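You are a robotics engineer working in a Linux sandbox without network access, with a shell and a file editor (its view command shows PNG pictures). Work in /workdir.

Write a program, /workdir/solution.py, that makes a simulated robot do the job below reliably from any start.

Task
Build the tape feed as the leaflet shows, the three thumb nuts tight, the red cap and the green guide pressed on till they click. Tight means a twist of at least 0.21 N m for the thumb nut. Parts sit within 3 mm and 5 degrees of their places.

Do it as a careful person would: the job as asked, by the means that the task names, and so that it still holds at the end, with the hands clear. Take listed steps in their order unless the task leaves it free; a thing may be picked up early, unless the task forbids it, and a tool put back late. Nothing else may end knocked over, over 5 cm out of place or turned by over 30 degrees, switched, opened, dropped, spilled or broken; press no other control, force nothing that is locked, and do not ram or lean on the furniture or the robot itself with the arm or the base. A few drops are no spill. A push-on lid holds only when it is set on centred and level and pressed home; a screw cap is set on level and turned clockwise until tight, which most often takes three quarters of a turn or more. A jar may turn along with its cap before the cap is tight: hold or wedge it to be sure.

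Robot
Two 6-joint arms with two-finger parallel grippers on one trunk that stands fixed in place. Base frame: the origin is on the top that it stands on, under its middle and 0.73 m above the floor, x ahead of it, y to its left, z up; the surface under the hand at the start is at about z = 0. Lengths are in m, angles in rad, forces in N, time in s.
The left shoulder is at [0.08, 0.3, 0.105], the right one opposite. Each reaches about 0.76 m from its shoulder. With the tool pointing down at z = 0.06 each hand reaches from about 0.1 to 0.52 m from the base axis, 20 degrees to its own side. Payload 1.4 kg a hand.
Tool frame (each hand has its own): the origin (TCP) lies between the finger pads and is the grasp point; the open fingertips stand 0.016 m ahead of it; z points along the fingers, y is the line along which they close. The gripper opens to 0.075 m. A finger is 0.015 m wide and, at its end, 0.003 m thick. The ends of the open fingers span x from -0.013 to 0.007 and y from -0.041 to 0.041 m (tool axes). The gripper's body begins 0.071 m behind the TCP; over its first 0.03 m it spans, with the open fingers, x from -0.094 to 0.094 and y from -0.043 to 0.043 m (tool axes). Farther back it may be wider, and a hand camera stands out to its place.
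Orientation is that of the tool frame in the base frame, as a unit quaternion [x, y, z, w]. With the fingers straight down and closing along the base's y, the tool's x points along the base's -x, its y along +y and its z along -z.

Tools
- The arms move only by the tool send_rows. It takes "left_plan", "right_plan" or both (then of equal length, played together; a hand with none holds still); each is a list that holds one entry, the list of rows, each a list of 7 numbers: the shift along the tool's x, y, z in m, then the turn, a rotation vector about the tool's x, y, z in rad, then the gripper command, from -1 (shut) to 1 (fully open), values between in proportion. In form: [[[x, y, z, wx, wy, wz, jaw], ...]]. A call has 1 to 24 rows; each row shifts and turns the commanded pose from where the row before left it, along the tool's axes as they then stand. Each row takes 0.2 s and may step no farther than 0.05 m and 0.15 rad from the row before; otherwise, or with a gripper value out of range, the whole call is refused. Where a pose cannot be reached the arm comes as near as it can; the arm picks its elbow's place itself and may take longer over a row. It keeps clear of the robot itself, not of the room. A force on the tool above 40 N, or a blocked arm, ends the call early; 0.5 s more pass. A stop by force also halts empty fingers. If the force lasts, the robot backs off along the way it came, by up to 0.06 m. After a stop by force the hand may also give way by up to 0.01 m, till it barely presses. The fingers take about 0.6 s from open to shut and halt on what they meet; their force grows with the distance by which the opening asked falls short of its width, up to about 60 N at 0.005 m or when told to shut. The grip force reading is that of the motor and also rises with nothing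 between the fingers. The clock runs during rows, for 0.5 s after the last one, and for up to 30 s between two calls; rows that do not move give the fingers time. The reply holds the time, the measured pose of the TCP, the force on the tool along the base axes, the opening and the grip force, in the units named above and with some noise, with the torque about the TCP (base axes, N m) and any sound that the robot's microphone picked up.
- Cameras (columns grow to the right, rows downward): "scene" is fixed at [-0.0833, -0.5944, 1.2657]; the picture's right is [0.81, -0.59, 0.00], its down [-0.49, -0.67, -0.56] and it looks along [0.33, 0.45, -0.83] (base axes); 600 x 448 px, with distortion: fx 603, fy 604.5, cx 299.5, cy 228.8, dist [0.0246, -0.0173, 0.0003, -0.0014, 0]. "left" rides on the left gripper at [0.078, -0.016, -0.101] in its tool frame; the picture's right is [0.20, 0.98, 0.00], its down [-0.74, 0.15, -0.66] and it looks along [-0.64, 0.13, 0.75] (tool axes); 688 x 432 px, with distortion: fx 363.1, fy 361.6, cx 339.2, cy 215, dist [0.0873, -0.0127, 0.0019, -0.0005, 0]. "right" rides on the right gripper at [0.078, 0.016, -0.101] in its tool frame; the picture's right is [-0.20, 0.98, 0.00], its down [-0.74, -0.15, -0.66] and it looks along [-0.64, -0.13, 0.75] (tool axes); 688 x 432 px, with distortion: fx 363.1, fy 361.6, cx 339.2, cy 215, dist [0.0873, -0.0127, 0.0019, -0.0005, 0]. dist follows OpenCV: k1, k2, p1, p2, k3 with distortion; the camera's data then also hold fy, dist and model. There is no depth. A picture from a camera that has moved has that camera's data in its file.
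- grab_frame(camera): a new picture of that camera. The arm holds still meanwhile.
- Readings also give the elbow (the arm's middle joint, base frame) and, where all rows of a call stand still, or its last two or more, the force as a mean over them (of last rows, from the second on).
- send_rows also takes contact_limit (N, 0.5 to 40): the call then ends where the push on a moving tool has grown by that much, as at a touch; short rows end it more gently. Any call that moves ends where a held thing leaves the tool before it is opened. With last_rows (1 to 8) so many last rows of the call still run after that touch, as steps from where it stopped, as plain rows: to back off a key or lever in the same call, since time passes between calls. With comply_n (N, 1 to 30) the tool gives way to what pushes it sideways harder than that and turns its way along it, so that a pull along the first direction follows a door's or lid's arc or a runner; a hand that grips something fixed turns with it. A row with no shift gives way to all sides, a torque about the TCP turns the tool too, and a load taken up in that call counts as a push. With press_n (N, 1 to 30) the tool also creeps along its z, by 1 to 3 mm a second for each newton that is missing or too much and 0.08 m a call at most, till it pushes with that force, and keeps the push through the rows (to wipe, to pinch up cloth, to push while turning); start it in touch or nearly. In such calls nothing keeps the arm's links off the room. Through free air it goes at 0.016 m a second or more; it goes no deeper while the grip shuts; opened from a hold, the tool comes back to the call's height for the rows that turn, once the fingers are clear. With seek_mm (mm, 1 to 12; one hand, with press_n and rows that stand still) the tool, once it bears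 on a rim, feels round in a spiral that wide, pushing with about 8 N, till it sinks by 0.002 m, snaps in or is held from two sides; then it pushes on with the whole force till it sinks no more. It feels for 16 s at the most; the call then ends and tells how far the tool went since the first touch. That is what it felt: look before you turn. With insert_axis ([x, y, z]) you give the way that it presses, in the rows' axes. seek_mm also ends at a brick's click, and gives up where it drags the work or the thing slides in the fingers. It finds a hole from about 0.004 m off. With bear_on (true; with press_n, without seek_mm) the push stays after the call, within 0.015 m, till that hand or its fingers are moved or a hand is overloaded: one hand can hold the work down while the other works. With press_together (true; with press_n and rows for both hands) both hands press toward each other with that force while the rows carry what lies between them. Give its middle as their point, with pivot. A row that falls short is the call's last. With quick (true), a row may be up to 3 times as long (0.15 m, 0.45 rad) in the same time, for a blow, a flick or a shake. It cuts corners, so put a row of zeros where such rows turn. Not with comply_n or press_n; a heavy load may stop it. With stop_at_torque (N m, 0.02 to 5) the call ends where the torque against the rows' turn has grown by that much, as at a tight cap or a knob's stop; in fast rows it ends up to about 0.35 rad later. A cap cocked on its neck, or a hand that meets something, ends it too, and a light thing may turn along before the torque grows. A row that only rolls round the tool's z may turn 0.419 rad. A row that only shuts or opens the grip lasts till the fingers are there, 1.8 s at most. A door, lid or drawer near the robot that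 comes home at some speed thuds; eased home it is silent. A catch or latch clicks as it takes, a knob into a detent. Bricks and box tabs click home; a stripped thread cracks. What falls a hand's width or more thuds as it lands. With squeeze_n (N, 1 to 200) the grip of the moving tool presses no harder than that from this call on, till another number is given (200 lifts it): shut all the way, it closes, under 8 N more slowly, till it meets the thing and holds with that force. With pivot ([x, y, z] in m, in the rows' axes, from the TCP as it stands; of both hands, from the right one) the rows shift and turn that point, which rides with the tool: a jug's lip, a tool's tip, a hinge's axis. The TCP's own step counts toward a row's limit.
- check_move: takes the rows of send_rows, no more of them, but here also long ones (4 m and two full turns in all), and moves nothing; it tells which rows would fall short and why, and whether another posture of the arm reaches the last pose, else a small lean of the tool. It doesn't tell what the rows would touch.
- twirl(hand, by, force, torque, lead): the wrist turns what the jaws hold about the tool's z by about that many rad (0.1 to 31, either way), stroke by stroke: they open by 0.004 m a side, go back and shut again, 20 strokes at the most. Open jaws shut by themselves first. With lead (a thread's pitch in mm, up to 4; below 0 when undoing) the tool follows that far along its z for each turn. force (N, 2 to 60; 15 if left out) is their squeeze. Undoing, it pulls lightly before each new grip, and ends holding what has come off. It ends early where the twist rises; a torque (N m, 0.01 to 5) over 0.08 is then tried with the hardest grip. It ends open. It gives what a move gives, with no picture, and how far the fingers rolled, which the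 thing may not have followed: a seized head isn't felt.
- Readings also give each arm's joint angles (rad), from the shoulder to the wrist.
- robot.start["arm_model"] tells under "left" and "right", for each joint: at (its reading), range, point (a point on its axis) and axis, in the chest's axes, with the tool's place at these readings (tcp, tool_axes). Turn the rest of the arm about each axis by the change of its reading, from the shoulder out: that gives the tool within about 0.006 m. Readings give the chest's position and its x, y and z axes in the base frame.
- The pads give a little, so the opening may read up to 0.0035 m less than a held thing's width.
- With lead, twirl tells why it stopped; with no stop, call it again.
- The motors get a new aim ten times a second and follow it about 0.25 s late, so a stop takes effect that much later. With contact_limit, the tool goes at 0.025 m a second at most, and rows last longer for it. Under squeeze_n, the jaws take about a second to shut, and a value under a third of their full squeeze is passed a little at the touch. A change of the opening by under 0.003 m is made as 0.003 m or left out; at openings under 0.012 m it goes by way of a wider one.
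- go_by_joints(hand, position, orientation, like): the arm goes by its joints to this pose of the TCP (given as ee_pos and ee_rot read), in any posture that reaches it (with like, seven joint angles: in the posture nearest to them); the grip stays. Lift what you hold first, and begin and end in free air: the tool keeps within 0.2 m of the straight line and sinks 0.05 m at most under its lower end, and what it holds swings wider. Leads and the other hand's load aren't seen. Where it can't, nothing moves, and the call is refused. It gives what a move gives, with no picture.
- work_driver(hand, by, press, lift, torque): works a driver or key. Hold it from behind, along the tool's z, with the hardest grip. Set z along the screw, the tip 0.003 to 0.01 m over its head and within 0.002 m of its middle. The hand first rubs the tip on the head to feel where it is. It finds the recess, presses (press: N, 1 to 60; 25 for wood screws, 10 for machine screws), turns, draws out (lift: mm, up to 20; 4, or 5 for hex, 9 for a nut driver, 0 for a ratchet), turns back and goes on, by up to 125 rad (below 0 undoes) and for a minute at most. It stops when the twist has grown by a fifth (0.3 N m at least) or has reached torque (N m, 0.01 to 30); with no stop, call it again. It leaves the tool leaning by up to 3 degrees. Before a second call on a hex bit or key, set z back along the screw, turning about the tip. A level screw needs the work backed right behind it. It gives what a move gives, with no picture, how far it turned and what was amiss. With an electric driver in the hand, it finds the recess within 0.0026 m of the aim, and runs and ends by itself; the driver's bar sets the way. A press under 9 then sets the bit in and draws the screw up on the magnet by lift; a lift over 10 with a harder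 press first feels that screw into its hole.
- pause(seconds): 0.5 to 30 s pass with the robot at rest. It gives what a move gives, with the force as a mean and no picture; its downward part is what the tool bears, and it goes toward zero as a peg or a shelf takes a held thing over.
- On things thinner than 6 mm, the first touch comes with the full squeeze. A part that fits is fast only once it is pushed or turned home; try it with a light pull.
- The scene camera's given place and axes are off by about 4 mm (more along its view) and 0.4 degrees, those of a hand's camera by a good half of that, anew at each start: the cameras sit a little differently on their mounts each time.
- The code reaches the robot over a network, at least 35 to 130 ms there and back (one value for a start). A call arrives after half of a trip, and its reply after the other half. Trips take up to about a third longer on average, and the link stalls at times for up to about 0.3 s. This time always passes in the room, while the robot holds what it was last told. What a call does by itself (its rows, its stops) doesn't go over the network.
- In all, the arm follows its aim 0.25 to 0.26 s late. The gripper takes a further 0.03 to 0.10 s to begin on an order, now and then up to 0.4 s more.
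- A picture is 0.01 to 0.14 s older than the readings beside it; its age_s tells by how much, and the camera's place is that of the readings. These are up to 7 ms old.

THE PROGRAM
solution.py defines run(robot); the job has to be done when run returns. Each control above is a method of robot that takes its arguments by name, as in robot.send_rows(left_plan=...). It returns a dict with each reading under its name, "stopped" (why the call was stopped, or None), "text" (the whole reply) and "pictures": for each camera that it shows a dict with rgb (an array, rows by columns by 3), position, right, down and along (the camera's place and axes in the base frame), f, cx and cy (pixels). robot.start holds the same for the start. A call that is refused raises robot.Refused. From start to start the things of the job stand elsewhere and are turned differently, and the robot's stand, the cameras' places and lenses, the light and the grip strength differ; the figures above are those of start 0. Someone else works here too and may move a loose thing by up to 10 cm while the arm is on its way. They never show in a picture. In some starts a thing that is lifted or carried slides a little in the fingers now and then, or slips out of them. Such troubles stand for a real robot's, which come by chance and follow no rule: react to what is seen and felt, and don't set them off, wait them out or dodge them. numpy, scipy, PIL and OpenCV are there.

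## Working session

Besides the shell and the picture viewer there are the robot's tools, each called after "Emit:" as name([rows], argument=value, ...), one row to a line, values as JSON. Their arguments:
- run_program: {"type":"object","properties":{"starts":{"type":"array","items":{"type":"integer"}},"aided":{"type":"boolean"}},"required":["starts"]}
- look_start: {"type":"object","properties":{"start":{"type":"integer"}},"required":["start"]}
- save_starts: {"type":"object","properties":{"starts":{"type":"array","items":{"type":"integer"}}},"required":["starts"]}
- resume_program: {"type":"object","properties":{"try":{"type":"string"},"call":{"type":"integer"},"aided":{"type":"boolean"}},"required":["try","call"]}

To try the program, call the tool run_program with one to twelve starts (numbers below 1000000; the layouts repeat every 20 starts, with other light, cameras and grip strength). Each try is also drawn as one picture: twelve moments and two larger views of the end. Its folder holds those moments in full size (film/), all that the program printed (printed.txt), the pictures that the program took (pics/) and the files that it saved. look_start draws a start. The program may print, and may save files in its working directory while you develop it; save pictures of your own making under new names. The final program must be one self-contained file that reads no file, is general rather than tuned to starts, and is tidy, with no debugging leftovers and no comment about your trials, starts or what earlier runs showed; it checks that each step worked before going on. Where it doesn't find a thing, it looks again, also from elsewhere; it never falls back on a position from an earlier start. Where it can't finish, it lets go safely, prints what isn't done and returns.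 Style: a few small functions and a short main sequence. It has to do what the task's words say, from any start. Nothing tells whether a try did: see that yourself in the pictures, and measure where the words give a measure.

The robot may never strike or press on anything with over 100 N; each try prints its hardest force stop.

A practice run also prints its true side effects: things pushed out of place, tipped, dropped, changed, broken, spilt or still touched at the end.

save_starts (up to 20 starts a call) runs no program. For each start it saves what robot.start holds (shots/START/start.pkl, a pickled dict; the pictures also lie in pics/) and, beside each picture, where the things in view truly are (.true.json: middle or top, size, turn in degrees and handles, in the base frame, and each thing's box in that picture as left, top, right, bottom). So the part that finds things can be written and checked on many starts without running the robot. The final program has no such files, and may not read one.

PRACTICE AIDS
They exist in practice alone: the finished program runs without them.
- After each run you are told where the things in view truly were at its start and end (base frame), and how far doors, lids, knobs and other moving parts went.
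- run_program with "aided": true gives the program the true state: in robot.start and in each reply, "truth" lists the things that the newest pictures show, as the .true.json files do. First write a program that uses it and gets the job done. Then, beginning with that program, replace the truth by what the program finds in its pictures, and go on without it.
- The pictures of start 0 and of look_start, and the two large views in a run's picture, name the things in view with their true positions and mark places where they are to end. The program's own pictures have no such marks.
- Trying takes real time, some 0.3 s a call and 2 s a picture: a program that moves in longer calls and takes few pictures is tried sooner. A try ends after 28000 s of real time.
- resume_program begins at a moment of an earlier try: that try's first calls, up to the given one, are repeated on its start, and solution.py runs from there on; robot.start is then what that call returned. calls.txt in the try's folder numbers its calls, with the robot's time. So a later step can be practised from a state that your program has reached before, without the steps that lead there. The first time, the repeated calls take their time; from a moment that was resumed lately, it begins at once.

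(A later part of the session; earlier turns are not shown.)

```bash
cd /workdir; cat dev/src/50*.py dev/src/55*.py dev/src/60*.py dev/src/70*.py
```

```text
# ---------------------------------------------------------------- finding the things


def find_fixture(views):
    """The fixture's pose and a rough correction of each arm's tool, from where the views show wood."""
    arms = list(dict.fromkeys(view.arm for view in views))
    pixels = [view.grid(14) for view in views]
    colours = [view.sample(grid[None])[0] + 1 for view, grid in zip(views, pixels)]
    wood = np.clip(np.log(np.vstack(colours)) @ (4, 0, -4) - 0.4, 0, 1)
    scale = np.r_[0.1, 0.2, 0.2, [0.015] * 3, [0.06] * 3, [0.015] * 3, [0.06] * 3]

    def misfit(x, blur):
        shifts = dict(zip(arms, x[3:].reshape(2, 6)))
        for view in views:
            view.camera = inv(pose((*x[:2], 0), (0, 0, x[2]))) @ view.tool @ step(shifts[view.arm]) @ view.arm.mount
        points = np.vstack([view.cast(grid, 0.013) for view, grid in zip(views, pixels)])
        board, plate = (np.tanh(np.maximum(s.corners.min(0) - points, points - s.corners.max(0))[:, :2].max(1) / blur)
                        for s in (BOARD, PLATE))
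        return np.r_[(plate - board) / 2 - wood, x[2:] / scale[2:]]

    starts = [np.r_[x, y, yaw, np.zeros(12)] for x in (0.25, 0.31, 0.37) for y in np.arange(-0.25, 0.3, 0.05)
              for yaw in (-0.2, 0, 0.2)]
    x = min(starts, key=lambda x: norm(misfit(x, 0.03)))
    for blur in (0.025, 0.01, 0.004):
        x = least_squares(misfit, x, x_scale=scale, args=[blur], ftol=1e-3).x
    return pose((*x[:2], 0), (0, 0, x[2])), dict(zip(arms, x[3:].reshape(2, 6)))


def calibrate(views):
    """Finds the fixture and lets each arm learn its errors from the views."""
    fixture, guesses = find_fixture(views)
    for view in views:
        view.arm.base = inv(fixture)
        view.arm.aim(view)
    views = sorted(views, key=lambda view: -len(view.outline(placed([PLATE]))[0]))
    for arm, guess in guesses.items():
        own = [view for view in views if view.arm is arm]
        arm.learn(own[0], lambda spread: Match(twist(step(guess), EYE), spread_of(5, 1), 1, 0))
        for doubt in (arm.doubt, arm.doubt):
            arm.doubt = doubt
            for view in own:
                arm.align(view, placed(FIXTURE), placed([LEAFLET]))
    return fixture


GROUND = Terrain(placed([BOARD, PLATE, *STAND[:3]]))


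class Sight:
    """The paint at every few pixels of a view, where neither the hand nor the given bodies are in the way."""

    def __init__(self, view, bodies, stride=3):
        self.view, self.stride = view, stride
        self.pixels = np.mgrid[4:view.size[1] - 4:stride, 4:view.size[0] - 4:stride][::-1].transpose(1, 2, 0)
        self.points = view.cast(self.pixels, -5 * MM).reshape(*self.pixels.shape[:2], 3)
        self.open = (np.abs(self.points[..., :2] - (0.05, 0)) < (0.28, 0.6)).all(2)
        self.open[self.open] = view.sees(self.points[self.open], bodies)
        logs = np.log(view.sample(self.pixels) + 3)
        table = np.array([*PAINTS.values(), *SHADED.values()])
        width = 0.07 + 0.12 * norm(table[:, :2], axis=1)
        misfit = (norm(logs[..., None, ::2] - logs[..., None, 1:2] - table[:, :2], axis=3) / width) ** 2
        hue = misfit[..., :len(PAINTS)].argmin(2)
        level = logs.mean(2) - np.median(np.r_[(logs.mean(2) - table[hue, 2])[self.open & (hue < 2)], 5.14])
        misfit += ((np.clip(level, -1.1, 0.3)[..., None] - table[:, 2]) / 0.25) ** 2 + 4 * np.log(width)
        on_plate = (np.abs(view.cast(self.pixels, 0.016)[:, :2]) < PLATE.corners.max(0)[:2] + 4 * MM).all(1).reshape(hue.shape)
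        misfit[~on_plate, 2] += 9
        misfit[on_plate, -1] += 2
        self.paint = np.array([*PAINTS, *SHADED])[misfit.argmin(2)]

    def covered(self, part, points, margin=0):
        eye = self.view.camera[:3, 3]
        back = inv(part.bodies[0][1])
        points, eye = carry(back, points), carry(back, eye)
        return np.any([solid.hides(points, eye, margin) for solid in part.kind.solids], axis=0)

    def around(self, part, scale=1.3):
        """Index of some hundred samples round the part."""
        size = scale * part.kind.radius * self.view.focal[0] / max(norm(part.place - self.view.camera[:3, 3]), 0.05)
        middle, size = (self.view.project(part.place)[::-1] - 4) / self.stride, 1.25 * size / self.stride
        return tuple(slice(max(int(m - size), 0), max(int(m + size) + 2, 0), int(size / 14) + 1) for m in middle)

    def compare(self, part):
        """How well the part's silhouette and paint agree, and the shift from one to the other."""
        window = self.around(part)
        free = self.open[window]
        points, paint = self.points[window][free], self.paint[window][free]
        shape = self.covered(part, points) if len(points) else free[free]
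        near = norm(np.cross(part.place - self.view.camera[:3, 3], unit(points - self.view.camera[:3, 3])), axis=1)
        eye, ends = (carry(inv(part.pose), p) for p in (self.view.camera[:3, 3], points))
        face = eye + (ends - eye) * ((np.sign(eye[2]) * part.kind.height / 2 - eye[2]) / (ends - eye)[:, 2:])
        solid = norm(face[:, :2], axis=1) >= part.kind.solids[0].bore
        shape, blob = shape & solid, np.isin(paint, part.kind.paints) & (near < 1.25 * part.kind.radius) & solid
        if not shape.any() or not blob.any():
            return 0, np.zeros(3)
        shift = (points[blob].mean(0) - points[shape].mean(0)) * (1 - part.place[2] / self.view.camera[2, 3])
        return (shape & blob).sum() / (shape | blob).sum(), shift

    def strike(self, part):
        """Leaves the part's silhouette out from now on."""
        window = tuple(slice(s.start, s.stop) for s in self.around(part))
        free = self.open[window]
        if free.any():
            free[free.copy()] = ~self.covered(part, self.points[window][free], 1.2 * MM)


def rest(part):
    """Lowers or lifts the part onto the ground."""
    skin = part.kind.skin @ part.pose[:3, :3].T
    part.pose = raised(part.pose, (GROUND.height(part.place + 0.8 * skin) - part.place[2] - skin[:, 2]).max())
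    return part


def downhill(place, radius):
    """Direction of the step in the ground near a place, or None."""
    offsets = np.array(circle(radius, 0))
    heights = GROUND.height(place + offsets)
    return unit((heights.mean() - heights) @ offsets) if np.ptp(heights) > MM else None


def roller_kind(view, part, blockers):
    """Tells the rubber roller from the others by the colour of its waist, where that shows."""
    waist = carry(part.pose, np.vstack([circle(12.5, z) for z in (-6, 0, 6)]) * MM)
    waist = waist[view.sees(waist, part.bodies + blockers)]
    if len(waist) < 22:
        return part.kind
    red, green, _ = np.median(view.sample(view.project(waist)[None])[0], axis=0)
    return RUBBER if red > 1.28 * green else ROLLER


def refine(sight, part, blockers):
    """The part fitted to the edges in the sight, how well its paint agrees, and how well its edges."""
    level = min(norm(part.pose[2, :3] - turn[2, :3]) for turn in part.kind.rests) < 0.03
    spread = spread_of((3, 3, 0.7), (0.5, 0.5, 10)) if level else spread_of((3, 3, 2), 8)
    frame = pose(part.place)
    match = fit(part.bodies, frame, spread, sight.view, blockers, 5)
    part = Part(part.kind, frame @ step(match.shift) @ inv(frame) @ part.pose)
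    shown = sight.view.sees(carry(part.pose, part.kind.skin[::5]), blockers).mean()
    overlap = sight.compare(part)[0]
    part.score = overlap * (0.3 + 0.7 * match.support) * (0.35 + 0.65 * shown) + 0.04 * level
    if part.kind in (ROLLER, RUBBER) and part.score > 0.5:
        part.kind = roller_kind(sight.view, part, blockers)
    return part, overlap, match.support


def guesses(sight, kind, pixel):
    """Poses of a kind near a pixel, rated by their silhouettes."""
    def slid(part, steps):
        for _ in range(steps):
            part.score, shift = sight.compare(rest(part))
            part.pose = pose(shift) @ part.pose
        return part

    place = sight.view.cast(pixel, 0.01 + kind.height / 2)[0]
    first = slid(Part(kind, pose(place) @ kind.rests[0]), 4)
    if first.score < (0.12 if len(kind.rests) > 7 else 0.3):
        return []
    down = downhill(first.place, kind.radius)
    tips = [EYE] if down is None else [pose(turn=np.cross((0, 0, 1), down) * angle)
                                      for angle in np.arange(0, 1, 0.25) * min(1, 0.02 / kind.radius) ** 1.2]
    turns = [tip @ turn for tip in tips for turn in (kind.rests if tip is tips[0] or kind is GUIDE else kind.rests[:1])]
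    return [slid(Part(kind, pose(first.place) @ turn), 3) for turn in turns]


def detect(sight, kinds, blockers):
    """The parts of these kinds that the sight shows."""
    found = []
    for paint in dict.fromkeys(kind.paints[0] for kind in kinds):
        tried = np.zeros(sight.open.shape, np.uint8)
        for _ in range(12):
            mask = cv2.morphologyEx(np.uint8(sight.paint == paint), cv2.MORPH_CLOSE, np.ones((3, 3))) * sight.open
            depth = cv2.distanceTransform(mask, cv2.DIST_L2, 3) * (tried == 0)
            seed = np.unravel_index(depth.argmax(), depth.shape)
            if depth[seed] < 1.9:
                break
            cv2.circle(tried, tuple(map(int, seed[::-1])), int(2 * depth[seed] + 2), 1, -1)
            rated = [part for kind in kinds if kind.paints[0] == paint for part in guesses(sight, kind, sight.pixels[seed])]
            rated = sorted((part for part in rated if part.score > 0.4), key=lambda part: -part.score)[:6]
            best = max((refine(sight, part, blockers)[0] for part in rated), key=lambda part: part.score, default=None)
            if best and best.score > 0.5:
                found.append(best)
                sight.strike(best)
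    return found


# ---------------------------------------------------------------- what is where

TIPS = np.vstack([solid.skin(3 * MM) for solid in FINGERS[1][:2]])
SHANKS = np.vstack([solid.skin(6 * MM) for solid in FINGERS[1][2:]])
BODY = np.vstack([solid.skin(12 * MM) for solid in PALM])
MOTOR = WRIST.skin(12 * MM)


def headroom(terrain, tool, roll, opening, wide=0):
    """How far a hand may sink before it comes too close to the terrain."""
    def both(points):
        points = points + (0, opening / 2, 0)
        return np.vstack([points, points * (1, -1, 1)])

    motor = pose((-0.044, 0, 0), (0, 0, roll)) @ pose((0.044, 0, 0))
    groups = ((both(TIPS), 2, 1.5), (both(SHANKS), 4, 2), (BODY, 9, 5), (carry(motor, MOTOR), 9, 5))
    return min(terrain.headroom(carry(tool, points), margin + wide) - gap * MM for points, margin, gap in groups)


def bodies_of(parts):
    return [body for part in parts for body in part.bodies]


def same_place(one, two):
    """Whether two sightings cannot be of different parts."""
    return any(solid.distance(carry(inv(where), a.place[None]))[0] < 0.45 * min(a.kind.height, a.kind.width * MM)
               for a, b in ((one, two), (two, one)) for solid, where in b.bodies)


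class Bench:
    """The arms, the parts that lie about, and those that are built in."""

    def __init__(self, robot):
        self.arms = [Arm(robot, "left"), Arm(robot, "right")]
        self.loose, self.built, self.last_seen, self.vain_searches = [], [], np.zeros(3), []
        for arm in self.arms:
            arm.jaw = 0
            arm.reset()
            arm.play([arm.overview(30), arm.overview(70)])
        views = [arm.snap() for arm in self.arms for _ in arm.sweep()]
        self.fixed = placed([LEAFLET]) + placed(FEET, inv(calibrate(views)))
        self.ground = Terrain(placed(FIXTURE + STAND) + self.fixed)
        self.working = self.arms[-1]
        for view in views:
            self.review(view.arm.aim(view))

    def terrain(self, without=None):
        return Terrain(bodies_of(part for part in self.loose + self.built if part is not without), self.ground)

    def lacks(self, kind):
        return sum(part.kind is kind for part in self.loose + self.built) < kind.count

    def look(self, arm, held=()):
        """Takes a picture, from which the arm learns where it is and the bench where the parts are."""
        view = arm.snap()
        arm.align(view, placed(FIXTURE) + bodies_of(self.built), self.fixed + bodies_of([*self.loose, *held]))
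        return view

    def review(self, view):
        """Brings the list of loose parts up to date with a view."""
        kept = [part for part in self.loose if part.mounted]
        known = self.fixed + placed(FIXTURE[2:]) + bodies_of(self.built + kept)
        sight = Sight(view, known)
        for part in sorted((part for part in self.loose if not part.mounted), key=lambda part: -part.kind.radius):
            others = known + bodies_of(other for other in self.loose if other is not part)
            if view.sees(carry(part.pose, part.kind.skin[::5]), others).mean() > 0.4:
                fresh, overlap, support = refine(sight, part, others)
                if overlap < 0.35:
                    continue
                part.score *= 0.9
                if overlap * support < 0.7:
                    kept += [part, fresh]
                    continue
                part.pose, part.kind, part.score = fresh.pose, fresh.kind, max(part.score, fresh.score)
            kept.append(part)
            if part.score > 0.7:
                sight.strike(part)
        wanted = [kind for kind in KINDS if sum(part.kind is kind for part in self.built) < kind.count]
        self.loose = []
        for part in sorted(kept + detect(sight, wanted, known), key=lambda part: -part.score - part.mounted):
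            twin = next((other for other in self.loose if same_place(part, other)), None)
            if twin and {twin.kind, part.kind} == {ROLLER, RUBBER}:
                twin.kind = roller_kind(view, replace(twin, kind=RUBBER), known)
            elif not twin and (part.kind in wanted or part.kind is RUBBER):
                self.loose.append(part)


# ---------------------------------------------------------------- planning

ROOMY, TIGHT, LET_GO = 16 * MM, 10 * MM, 7 * MM         # by how much the jaws are wider than the part


@dataclass(eq=False)
class Seat:
    """Where a part is to be put. From that far above, its pin or socket guides it."""
    kind: Kind
    pose: np.ndarray
    depth: float = 0

    def offset(self, part):
        """How far a part is beside the seat and above it, and by what angle it leans."""
        off = part.place - self.pose[:3, 3]
        return norm(off[:2]), off[2], min(lean(part.pose @ like) for like in part.kind.alike[[0, -1]])

    def covers(self, part):
        return part.kind is self.kind and self.offset(part)[0] < 0.015

    def bears(self, part):
        aside, above, leans = self.offset(part)
        return aside < 2.5 * MM and above < self.depth and leans < 12 * DEG

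    def holds(self, part):
        aside, above, leans = self.offset(part)
        return aside < 2 * MM and abs(above) < 2.5 * MM and leans < 4 * DEG


@dataclass
class Stance:
    cost: float
    grasp: np.ndarray       # the tool's pose in the part's frame
    lift: float             # by how much the hand has to stay higher than that
    opening: float


@dataclass
class Move:
    cost: float
    arm: Arm
    part: Part
    pick: Stance
    seat: Seat
    put: Stance


def stance(arm, terrain, thing, grasp, rise, lift_cost, most_lift, openings):
    """The easiest of the like ways to hold a part or a seat's part by that grasp, or None."""
    grasps = thing.kind.alike @ grasp
    tools = thing.pose @ grasps
    q = arm.rough_joints(tools)
    slack = np.minimum(arm.chain.slack(q), arm.chain.slack(arm.rough_joints(raised(tools, rise))) + 0.05)
    leans = np.arccos(np.clip(-tools[:, 2, 2], -1, 1))
    costs = np.clip(1 - slack / 0.3, 0, 1) ** 2 + leans ** 2 + 3 * np.abs(tools[:, 2, 1]) + 0.1 * np.abs(q - arm.q).max(1)
    costs[(slack < 0.06) | (leans > 64 * DEG)] = np.inf
    best = None
    for i in np.argsort(costs):
        if costs[i] >= (best.cost if best else np.inf):
            break
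        for more, wide, extra in openings:
            opening = thing.kind.width * MM + more
            lift = max(0, -headroom(terrain, tools[i], q[i, 5], opening, wide))
            cost = costs[i] + extra + lift * lift_cost
            if lift <= most_lift and cost < (best.cost if best else np.inf):
                best = Stance(cost, grasps[i], lift, opening)
            if not lift:
                break
    return best


def pick_stance(arm, terrain, part, grasp):
    return stance(arm, terrain, part, grasp, 0.03, 150, 3.5 * MM, [(ROOMY, 2, 0), (ROOMY, 0, 0.4), (TIGHT, 0, 1)])


def put_stance(arm, terrain, seat, grasp):
    most = max(seat.depth - 12 * MM, 0 if seat.kind is NUT else 3 * MM)
    return stance(arm, terrain, seat, grasp, seat.depth + 0.012, 40, most, [(LET_GO, 1, 0), (LET_GO, 0, 0.3)])


def spare_seats(terrain, part, near, *other_turns):
    """Free, level places to set the part down, in each attitude; the best come first."""
    spots = np.mgrid[-170:171:20, -440:441:20, 0:1].reshape(3, -1).T * MM
    rings = spots[:, None] + np.vstack([circle(r, 0, sides=24) for r in np.arange(0, part.kind.radius + 0.06, 0.008)])
    heights, radii = terrain.height(rings, 4), norm(rings[0] - spots[0], axis=1)
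    uneven = (np.abs(heights - heights[:, :1]) > MM) & (radii < part.kind.radius + 8 * MM)
    free = np.where(heights > heights[:, :1] + 0.012, radii, 1).min(1) - part.kind.radius
    merit = np.minimum(free, 0.05) - 0.3 * norm(spots[:, :2] - near[:2], axis=1)
    chosen = []
    for i in np.argsort(-merit):
        if len(chosen) < 10 and heights[i, 0] < 0.012 and not uneven[i].any() and all(norm(spots[i] - s) > 0.05 for s in chosen):
            chosen.append(spots[i])
    turns = [turn for turn in part.kind.rests if turn[2, 2] > -0.1]
    groups = [turn for turn in turns if turn[2, 2] > 0.9], [turn for turn in turns if turn[2, 2] <= 0.9], other_turns
    return [Seat(part.kind, rest(Part(part.kind, pose(spot) @ turn)).pose) for group in groups for spot in chosen for turn in group]


def plan(bench, part, seat):
    """The move that takes the part to its seat, or else to a spare one from where it can go on."""
    full, empty, grasps = bench.terrain(), bench.terrain(part), part.kind.grasps
    keys = [(arm, side, n) for arm in bench.arms for side, n in grasps]
    picks = {key: pick_stance(key[0], full, part, grasps[key[1:]]) for key in keys}
    puts = {key: put_stance(key[0], empty, seat, grasps[key[1:]]) for key in keys
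            if abs(key[2]) < (1 if part.kind is NUT else 7)}

    def cheapest(part, goal, options):
        moves = [Move(pick.cost + put.cost + 0.04 * n * n, arm, part, pick, goal, put)
                 for (arm, _, n), pick, put in options if pick and put]
        return min(moves, key=lambda move: move.cost, default=None)

    def set_down(spare, arm, side, n):
        """A part that is let go with a small lean rights itself."""
        for off in (0, -1, 1):
            if put := (side, n + off) in grasps and put_stance(arm, empty, spare, grasps[side, n + off]):
                return replace(put, cost=put.cost + 0.7 * abs(off), lift=max(put.lift, 0.2 * part.kind.radius * abs(off)))

    if part.mounted and seat.bears(part):
        return cheapest(part, seat, ((key, pick, pick) for key, pick in picks.items() if abs(key[2]) < 2))
    best = cheapest(part, seat, ((key, picks[key], put) for key, put in puts.items()))
    between = np.mean([carry(arm.base, arm.chain.foot + (0.2, 0, 0)) for arm in bench.arms], axis=0)
    for spare in spare_seats(empty, part, between) if not best or best.cost > 4 else ():
        onward = cheapest(part, seat, ((key, pick_stance(key[0], empty, spare, grasps[key[1:]]), put)
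                                       for key, put in puts.items() if put))
        ahead = 2.5 + (onward.cost if onward else 20 + 3 * lean(spare.pose))
        if not best or ahead < best.cost:
            first = cheapest(part, spare, ((key, pick, set_down(spare, *key)) for key, pick in picks.items() if pick))
            if first and (not best or first.cost + ahead < best.cost):
                best = replace(first, cost=first.cost + ahead)
    return best
```

```bash
cd /workdir; cat dev/src/80*.py dev/src/90*.py
```

```text
# ---------------------------------------------------------------- handling


def travel(bench, arm, goal, jaw=None):
    """Takes a hand to a pose, on the shortest of several paths that clears everything."""
    if bench.working is not arm:
        park(bench, bench.working)
        bench.working = arm
    arm.reset()
    terrain, start, end = bench.terrain(), arm.tool, arm.joints(goal)
    jaw = arm.jaw if jaw is None else jaw

    def risk(aims):
        total = 0
        for a, b in zip([arm.q, *aims], aims):
            count = int(np.abs(b - a).max() / 0.06) + 1
            for q in np.linspace(b, a, count, endpoint=False):
                tool = arm.actual(q, 0, arm.error)
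                room = min([headroom(terrain, tool, q[5], max(jaw, arm.width), 6)]
                           + [terrain.headroom(carry(part.pose, part.kind.skin[::3]), 8) for part in arm.held(tool)])
                total += (1 + 2000 * max(0.012 - room, 0)) * np.abs(b - a).max() / count
        return total

    paths = []
    for level in (0.1, 0.13, 0.17):
        up, over = (arm.joints(raised(tool, max(level - tool[2, 3], 0))) for tool in (start, goal))
        drawn_in = [np.r_[q[0], arm.overview(0)[1:4], q[4:]] for q in (up, over)]
        paths += [[up, up, over, over, end], [up, *drawn_in, over, over, end]]
    path = min(paths, key=risk)
    arm.lead(path[:2])
    arm.jaw = jaw
    arm.play(path[2:])
    if np.abs(arm.q - end).max() > 0.1:
        raise Setback("the hand did not get there")


def park(bench, arm):
    travel(bench, arm, arm.actual(arm.overview(70), 0, arm.error), 0)


def peer(bench, place, tilt):
    """A picture of a place, taken from near by and from a side where nothing is in the way."""
    terrain, ways = bench.terrain(), []
    for arm, yaw, more in itertools.product(bench.arms, range(0, 360, 20), (0, 15, 30)):
        tool = pointing(place, yaw * DEG, (tilt + more) * DEG) @ pose((0, 0, -0.09))
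        lift = max(0, 0.01 - headroom(terrain, tool, arm.joints(tool)[5], 0, 6))
        q = arm.rough_joints(raised(tool, lift))
        if lift < 0.05 and arm.chain.slack(q) > 0.06:
            ray = np.linspace(place, (raised(tool, lift) @ arm.mount)[:3, 3], 40)[4:]
            cost = 200 * max(0, 0.012 - terrain.headroom(ray, 4)) + 10 * lift + more / 15 + 0.3 * np.abs(q - arm.q).max()
            ways.append((cost + (arm is not bench.working), arm, raised(tool, lift)))
    _, arm, tool = min(ways, key=lambda way: way[0], default=(0, bench.working, None))
    if ways:
        travel(bench, arm, tool, 0)
    return bench.look(arm)


def close_in(bench, arm, part, pick):
    """Brings the open hand over a part; returns the part and the stance as they are from close by."""
    for _ in range(3):
        planned = part.pose @ pick.grasp
        back = raised(planned @ pose((0, 0, -0.03)), 0.02)
        lift = 5 * MM - headroom(bench.terrain(), back, arm.joints(back)[5], pick.opening, 4)
        travel(bench, arm, raised(back, max(lift, 0)), pick.opening)
        view = bench.look(arm)
        if part.mounted:
            break
        bench.review(view)
        seen = [other for other in bench.loose if other.kind is part.kind and norm(other.place - part.place) < 0.015]
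        if not seen or not (pick := pick_stance(arm, bench.terrain(), part := seen[0], pick.grasp)):
            raise Setback(f"the {part.kind.name} does not lie as expected")
        off = twist(planned, part.pose @ pick.grasp)
        if norm(off[:3]) < 4 * MM and norm(off[3:]) < 10 * DEG:
            break
    return part, pick


def take_hold(bench, move):
    arm, bench.last_seen = move.arm, move.part.place
    part, pick = close_in(bench, arm, replace(move.part), move.pick)
    goal = raised(part.pose @ pick.grasp, pick.lift)
    arm.jaw = pick.opening
    arm.settle(raised(goal, 0.035), 1.5 * MM, 2)
    arm.slide(raised(goal, 0.035), goal, 0.4)
    bench.loose = [other for other in bench.loose if not same_place(other, part)]
    arm.heard = ""
    arm.set_jaw(0)
    arm.send(squeeze_n=part.kind.squeeze)
    pad = part.pose @ pick.grasp @ PAD
    slip = twist(pad, arm.tool @ PAD) * (1, 0, 1, 0, 1, 0)
    arm.kind, arm.hold = part.kind, PAD @ inv(pad @ step(slip)) @ part.pose
    check_hold(arm)


def check_hold(arm):
    if abs(arm.width - arm.kind.width * MM + MM) > 3.5 * MM:
        name = arm.kind.name
        let_go(arm, 0.045)
        raise Setback(f"the {name} is not in the fingers")


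def let_go(arm, rise):
    arm.release(max(arm.width, arm.kind.width * MM) + LET_GO)
    arm.send()
    arm.rise(rise)


def spot_in_hand(bench, arm):
    """Takes a picture; returns the pose in which it shows the held part between the fingers, and how sure that is."""
    check_hold(arm)
    view = bench.look(arm, arm.held(arm.tool))
    frame, around = view.tool @ PAD, bodies_of(bench.built)

    def fitted(x, z, pitch):
        part = Part(arm.kind, frame @ pose((x * MM, 0, z * MM), (0, pitch * DEG, 0)) @ inv(PAD) @ arm.hold)
        match = fit(part.bodies, frame, spread_of((2, 0.4, 2), (1.5, 3, 1.5)), view, around, 8)
        hold = inv(view.tool) @ frame @ step(match.shift) @ inv(frame) @ part.pose
        change = twist(arm.hold, hold)
        return hold, match.support - 10 * norm(change[:3]) - 0.2 * norm(change[3:])

    best = fitted(0, 0, 0)
    if best[1] < 0.6:
        others = [fitted(*start) for start in itertools.product((-5, 0, 5), (0, 5), (-30, -15, 0, 15, 30))]
        best = max([best, *others], key=lambda pair: pair[1])
    return best


def line_up(bench, arm, seat, put, gap):
    """Brings the held part just over its seat; returns the stance for the way in which it is really held."""
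    for _ in range(3):
        like = max(seat.kind.alike, key=lambda like: np.trace(like.T @ put.grasp @ arm.hold))
        travel(bench, arm, raised(seat.pose @ like @ inv(arm.hold), seat.depth + 0.02))
        hold, _ = spot_in_hand(bench, arm)
        change = twist(arm.hold, hold)
        if norm(change[:3]) < 6 * MM and norm(change[3:]) < 8 * DEG:
            arm.settle(raised(seat.pose @ like @ inv(hold), seat.depth + gap), gap / 5, 3)
            return replace(put, grasp=like @ inv(hold))
        arm.hold = hold
        if not (put := put_stance(arm, bench.terrain(), seat, inv(hold))):
            break
    raise Setback(f"the {seat.kind.name} has slid in the fingers")


def lower(arm, goal, high, low):
    """Lowers the held part from one height over its seat to another; returns by how much it falls short."""
    arm.slide(raised(goal, high), raised(goal, low), 0.1 if high - low < 0.015 else 0.3)
    return (arm.tool - goal)[2, 3] - low


def enter(arm, seat, goal, radius):
    """Sets the held part on the tip of its pin and, if it does not sink, feels round with a light push."""
    low, short = seat.depth - 7 * MM, 2.5 * MM if seat.kind not in FAST else 4 * MM
    if lower(arm, goal, seat.depth + 4 * MM, low) > short:
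        arm.follow([pose(radius * np.sin(a / 6) * np.array([np.cos(a), np.sin(a), 0])) @ raised(goal, low)
                    for a in np.linspace(0, 6 * np.pi, 22)])
    return (arm.tool - goal)[2, 3] - low < short + 0.5 * MM


def stroke(arm, seat, goal):
    """Poses of the tool round a nut, clockwise, from as far back to as far on as the arm gets."""
    tools = np.array([seat.pose @ pose(turn=(0, 0, -angle)) @ inv(seat.pose) @ goal for angle in np.arange(-32, 33) / 8])
    barred = arm.chain.slack(arm.rough_joints(tools)) < 0.04
    barred[32] = False
    return tools[~barred & (barred.cumsum() == barred.cumsum()[32])]


def turn(arm, tools, pace=3, **options):
    """Goes along a stroke, from the pose that the tool is nearest to."""
    tools = tools[np.abs(arm.rough_joints(tools) - arm.q).max(1).argmin():]
    return arm.follow([arm.tool, *tools[::-pace][::-1]], pace, quick=pace > 1, **options)


def start_thread(arm, seat, goal):
    """Turns the nut on the tip of its pin; tells whether it then holds against a light pull."""
    turn(arm, stroke(arm, seat, raised(goal, seat.depth - 7 * MM)), 1)
    before = arm.tool
    arm.rise(7 * MM)
    return (arm.tool - before)[2, 3] < 3 * MM


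def tighten(arm, seat):
    """Runs the held nut down stroke by stroke; tells whether it withstood the full twist."""
    tools = seat.pose @ NUT.alike @ NUT.grasps[1, 0]
    way = stroke(arm, seat, tools[np.abs(arm.rough_joints(tools) - arm.q).max(1).argmin()])
    snug = False
    for _ in range(int(600 / len(way))):
        arm.release(NUT.width * MM + ROOMY)
        turn(arm, way[::-1])
        arm.set_jaw(0)
        arm.kind = NUT
        if snug:
            arm.send(squeeze_n=60)
            for angle in np.arange(1, min(2 * len(way), 20)) / 16:
                arm.play([arm.joints(seat.pose @ pose(turn=(0, 0, -angle)) @ inv(seat.pose) @ way[0]) + arm.bias])
                if arm.twist > 0.4:
                    return True
            snug = False
        else:
            snug = turn(arm, way, squeeze_n=25, stop_at_torque=0.25)["stopped"] or arm.twist > 0.15
        check_hold(arm)
    return False


def mount(bench, arm, seat, put):
    """Threads the held part on its pin, or into its socket."""
    if seat.kind is NUT:
        first = stroke(arm, seat, raised(seat.pose @ put.grasp, seat.depth))[:3][-1]
        put = replace(put, grasp=inv(seat.pose) @ raised(first, -seat.depth))
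    for radius in (2, 2.5, 3.5, 4.5):
        put = line_up(bench, arm, seat, put, 4 * MM)
        goal = seat.pose @ put.grasp
        sank = enter(arm, seat, goal, radius * MM)
        if seat.kind is NUT:
            if start_thread(arm, seat, goal):
                return put
        elif sank or arm.clicked:
            hold, support = spot_in_hand(bench, arm)
            if support < 0.6 or seat.bears(Part(seat.kind, arm.tool @ hold)) or arm.clicked:
                return put
        arm.rise(0.02)
    raise Setback(f"the {seat.kind.name} does not go on")


def find_on_seat(bench, view, seat):
    """The part that the view shows on a seat, or higher up on its pin, or None."""
    around = placed(FIXTURE) + bodies_of(bench.built)
    spread = spread_of((3, 3, 0.7) if seat.kind is REEL else (0.6, 0.6, 3), (2, 2, 1))
    best = Part(seat.kind, seat.pose, 0.45)
    for height in np.arange(0, seat.depth, 4 * MM):
        start = raised(seat.pose, height)
        match = fit(Part(seat.kind, start).bodies, start, spread, view, around)
        if match.length > 40 and match.support > best.score + 0.1 * (height > 0):
            best = Part(seat.kind, start @ step(match.shift), match.support, mounted=True)
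    return best if best.mounted else None


def centre(bench, arm, seat):
    """Shifts the held part, which no pin guides, to the middle of its seat."""
    for _ in range(3):
        part = find_on_seat(bench, bench.look(arm, arm.held(arm.tool)), seat)
        if not part or seat.offset(part)[0] < 1.2 * MM:
            break
        arm.settle(pose(seat.pose[:3, 3] - part.place + (0, 0, MM)) @ arm.tool, 0.7 * MM, 3)


def drive_home(bench, arm, seat, put):
    """Takes a mounted part down to its seat; tells whether it is fast there, as far as it has to be."""
    if seat.kind is NUT:
        return tighten(arm, seat)
    if seat.kind in FAST:
        if not arm.clicked:
            arm.press(28)
        return arm.clicked
    high = (arm.tool - seat.pose @ put.grasp)[2, 3]
    goal = raised(arm.tool, -high)
    if high > put.lift and lower(arm, goal, high, put.lift) > 4 * MM:
        arm.settle(raised(goal, put.lift), 1.4 * MM, 2)
        if (arm.tool - goal)[2, 3] - put.lift > max(seat.depth - 12 * MM, 8 * MM):
            raise Setback(f"the {seat.kind.name} has missed its pin")
    if seat.kind is REEL:
        centre(bench, arm, seat)
    return True


def install(bench, move):
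    arm, seat, put = move.arm, move.seat, move.put
    if not (move.part.mounted and seat.bears(move.part)):
        arm.rise(0.03)
        put = mount(bench, arm, seat, put)
    fast = drive_home(bench, arm, seat, put)
    let_go(arm, 0.02)
    part = find_on_seat(bench, bench.look(arm, [Part(seat.kind, seat.pose)]), seat)
    arm.rise(max(0, seat.pose[2, 3] + seat.depth + 0.035 - arm.tool[2, 3]))
    for tilt in (10, 30):
        if not (part and seat.holds(part)):
            part = find_on_seat(bench, peer(bench, seat.pose[:3, 3], tilt), seat) or part
    if fast and (seat.holds(part) if part else seat.kind in FAST):
        return bench.built.append(Part(seat.kind, part.pose if seat.kind is REEL else seat.pose))
    bench.loose += [part] if part else []
    bench.last_seen = seat.pose[:3, 3] * (1, 1, 0)
    raise Setback(f"the {seat.kind.name} is not home")


def set_aside(bench, arm, seat, put):
    put = line_up(bench, arm, seat, put, 12 * MM)
    lower(arm, seat.pose @ put.grasp, 12 * MM, put.lift)
    let_go(arm, 0.045)
    bench.loose.append(Part(seat.kind, seat.pose, 0.6))


def free_hand(bench):
    """Sets down whatever the working hand still holds."""
    arm = bench.working
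    if not arm.kind:
        return
    bench.last_seen = arm.tool[:3, 3] * (1, 1, 0)
    check_hold(arm)
    terrain, part = bench.terrain(), arm.held(arm.tool)[0]
    arm.rise(max(0, 0.02 - terrain.headroom(carry(part.pose, part.kind.skin))))
    for spare in spare_seats(terrain, part, part.place, pose(turn=part.pose[:3, :3])):
        if put := put_stance(arm, terrain, spare, inv(arm.hold)):
            return set_aside(bench, arm, spare, put)
    arm.rise(min(0, 2 * MM - terrain.headroom(carry(arm.tool @ arm.hold, part.kind.skin))))
    let_go(arm, 0.045)


def search(bench, kind, tilt):
    """Looks over the table, first where a part was last seen, until all parts of a kind are known."""
    if bench.vain_searches.count(kind) > 2:
        return
    grid = [np.array([x, y, 0]) for x in (-0.13, 0.1) for y in np.arange(-0.45, 0.5, 0.15)]
    places = [bench.last_seen, *sorted(grid, key=lambda place: norm(place - bench.last_seen))]
    for place in [part.place for part in bench.loose if {kind, part.kind} == {RUBBER, ROLLER}] + places:
        if bench.lacks(kind):
            bench.review(peer(bench, place, tilt))
    bench.vain_searches += [kind] * bench.lacks(kind)


# ---------------------------------------------------------------- the job


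def on(pin, kind, foot):
    x, y, top = PINS[pin]
    return Seat(kind, pose(np.array([x, y, foot]) * MM) @ inv(kind.foot), (top - foot) * MM)


ROLLER_PINS, PILLARS = ("far pin", "middle pin", "near pin"), ("far pillar", "near pillar")
LEAFLET_STEPS = [
    [*(on(pin, SPACER, DECK) for pin in ROLLER_PINS), on("spindle", RING, DECK)],
    [on("spindle", PLATTER, DECK + 10)],
    [on("spindle", REEL, DECK + 13)],
    [on("spindle", COVER, DECK + 20)],
    [on("middle pin", RUBBER, DECK + 10)],
    [on("far pin", ROLLER, DECK + 10), on("near pin", ROLLER, DECK + 10)],
    [on(pin, SLEEVE, DECK) for pin in PILLARS],
    [Seat(BRIDGE, pose((0, -0.048, (DECK + 42) * MM)), (PINS["far pillar"][2] - DECK - 38) * MM)],
    [on("spindle", NUT, DECK + 49), *(on(pin, NUT, DECK + 46) for pin in PILLARS)],
    [Seat(GUIDE, pose((0, -0.152, (DECK + 19.5) * MM)), 10 * MM), on("middle pin", CAP, DECK + 46)],
]


def next_move(bench, seat, tilt):
    """The easiest move towards a seat."""
    search(bench, seat.kind, tilt)
    parts = [part for part in bench.loose if part.kind is seat.kind]
    parts = [part for part in parts if part.mounted and seat.covers(part)] or [part for part in parts if not part.mounted]
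    if moves := list(filter(None, (plan(bench, part, seat) for part in parts))):
        return min(moves, key=lambda move: move.cost)
    for part in parts:
        bench.review(peer(bench, part.place, tilt))
    raise Setback(f"there is no way to the {seat.kind.name}")


def empty_seats(bench, seats):
    return [seat for seat in seats if not any(map(seat.covers, bench.built))]


def fill(bench, seats):
    """Fills the seats of one step of the leaflet; tells whether that worked."""
    for tilt in [20, 0, 35] * (3 + 2 * len(seats)):
        if not (seats := empty_seats(bench, seats)):
            break
        try:
            free_hand(bench)
            move = next_move(bench, seats[0], tilt)
            take_hold(bench, move)
            if move.seat is seats[0]:
                install(bench, move)
            else:
                move.arm.rise(0.03)
                set_aside(bench, move.arm, move.seat, move.put)
        except Setback as setback:
            print(f"Trying anew: {setback}.")
            seats.append(seats.pop(0))
    return not empty_seats(bench, seats)


def run(robot):
    bench = Bench(robot)
    done = all(fill(bench, seats) for seats in LEAFLET_STEPS)
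    for tidy_up in (free_hand, free_hand, lambda bench: park(bench, bench.working)):
        with suppress(Setback):
            tidy_up(bench)
    left = [seat.kind.name for seats in LEAFLET_STEPS for seat in empty_seats(bench, seats)]
    print("The tape feed is built." if done else f"Not built in: {', '.join(left)}.")
```

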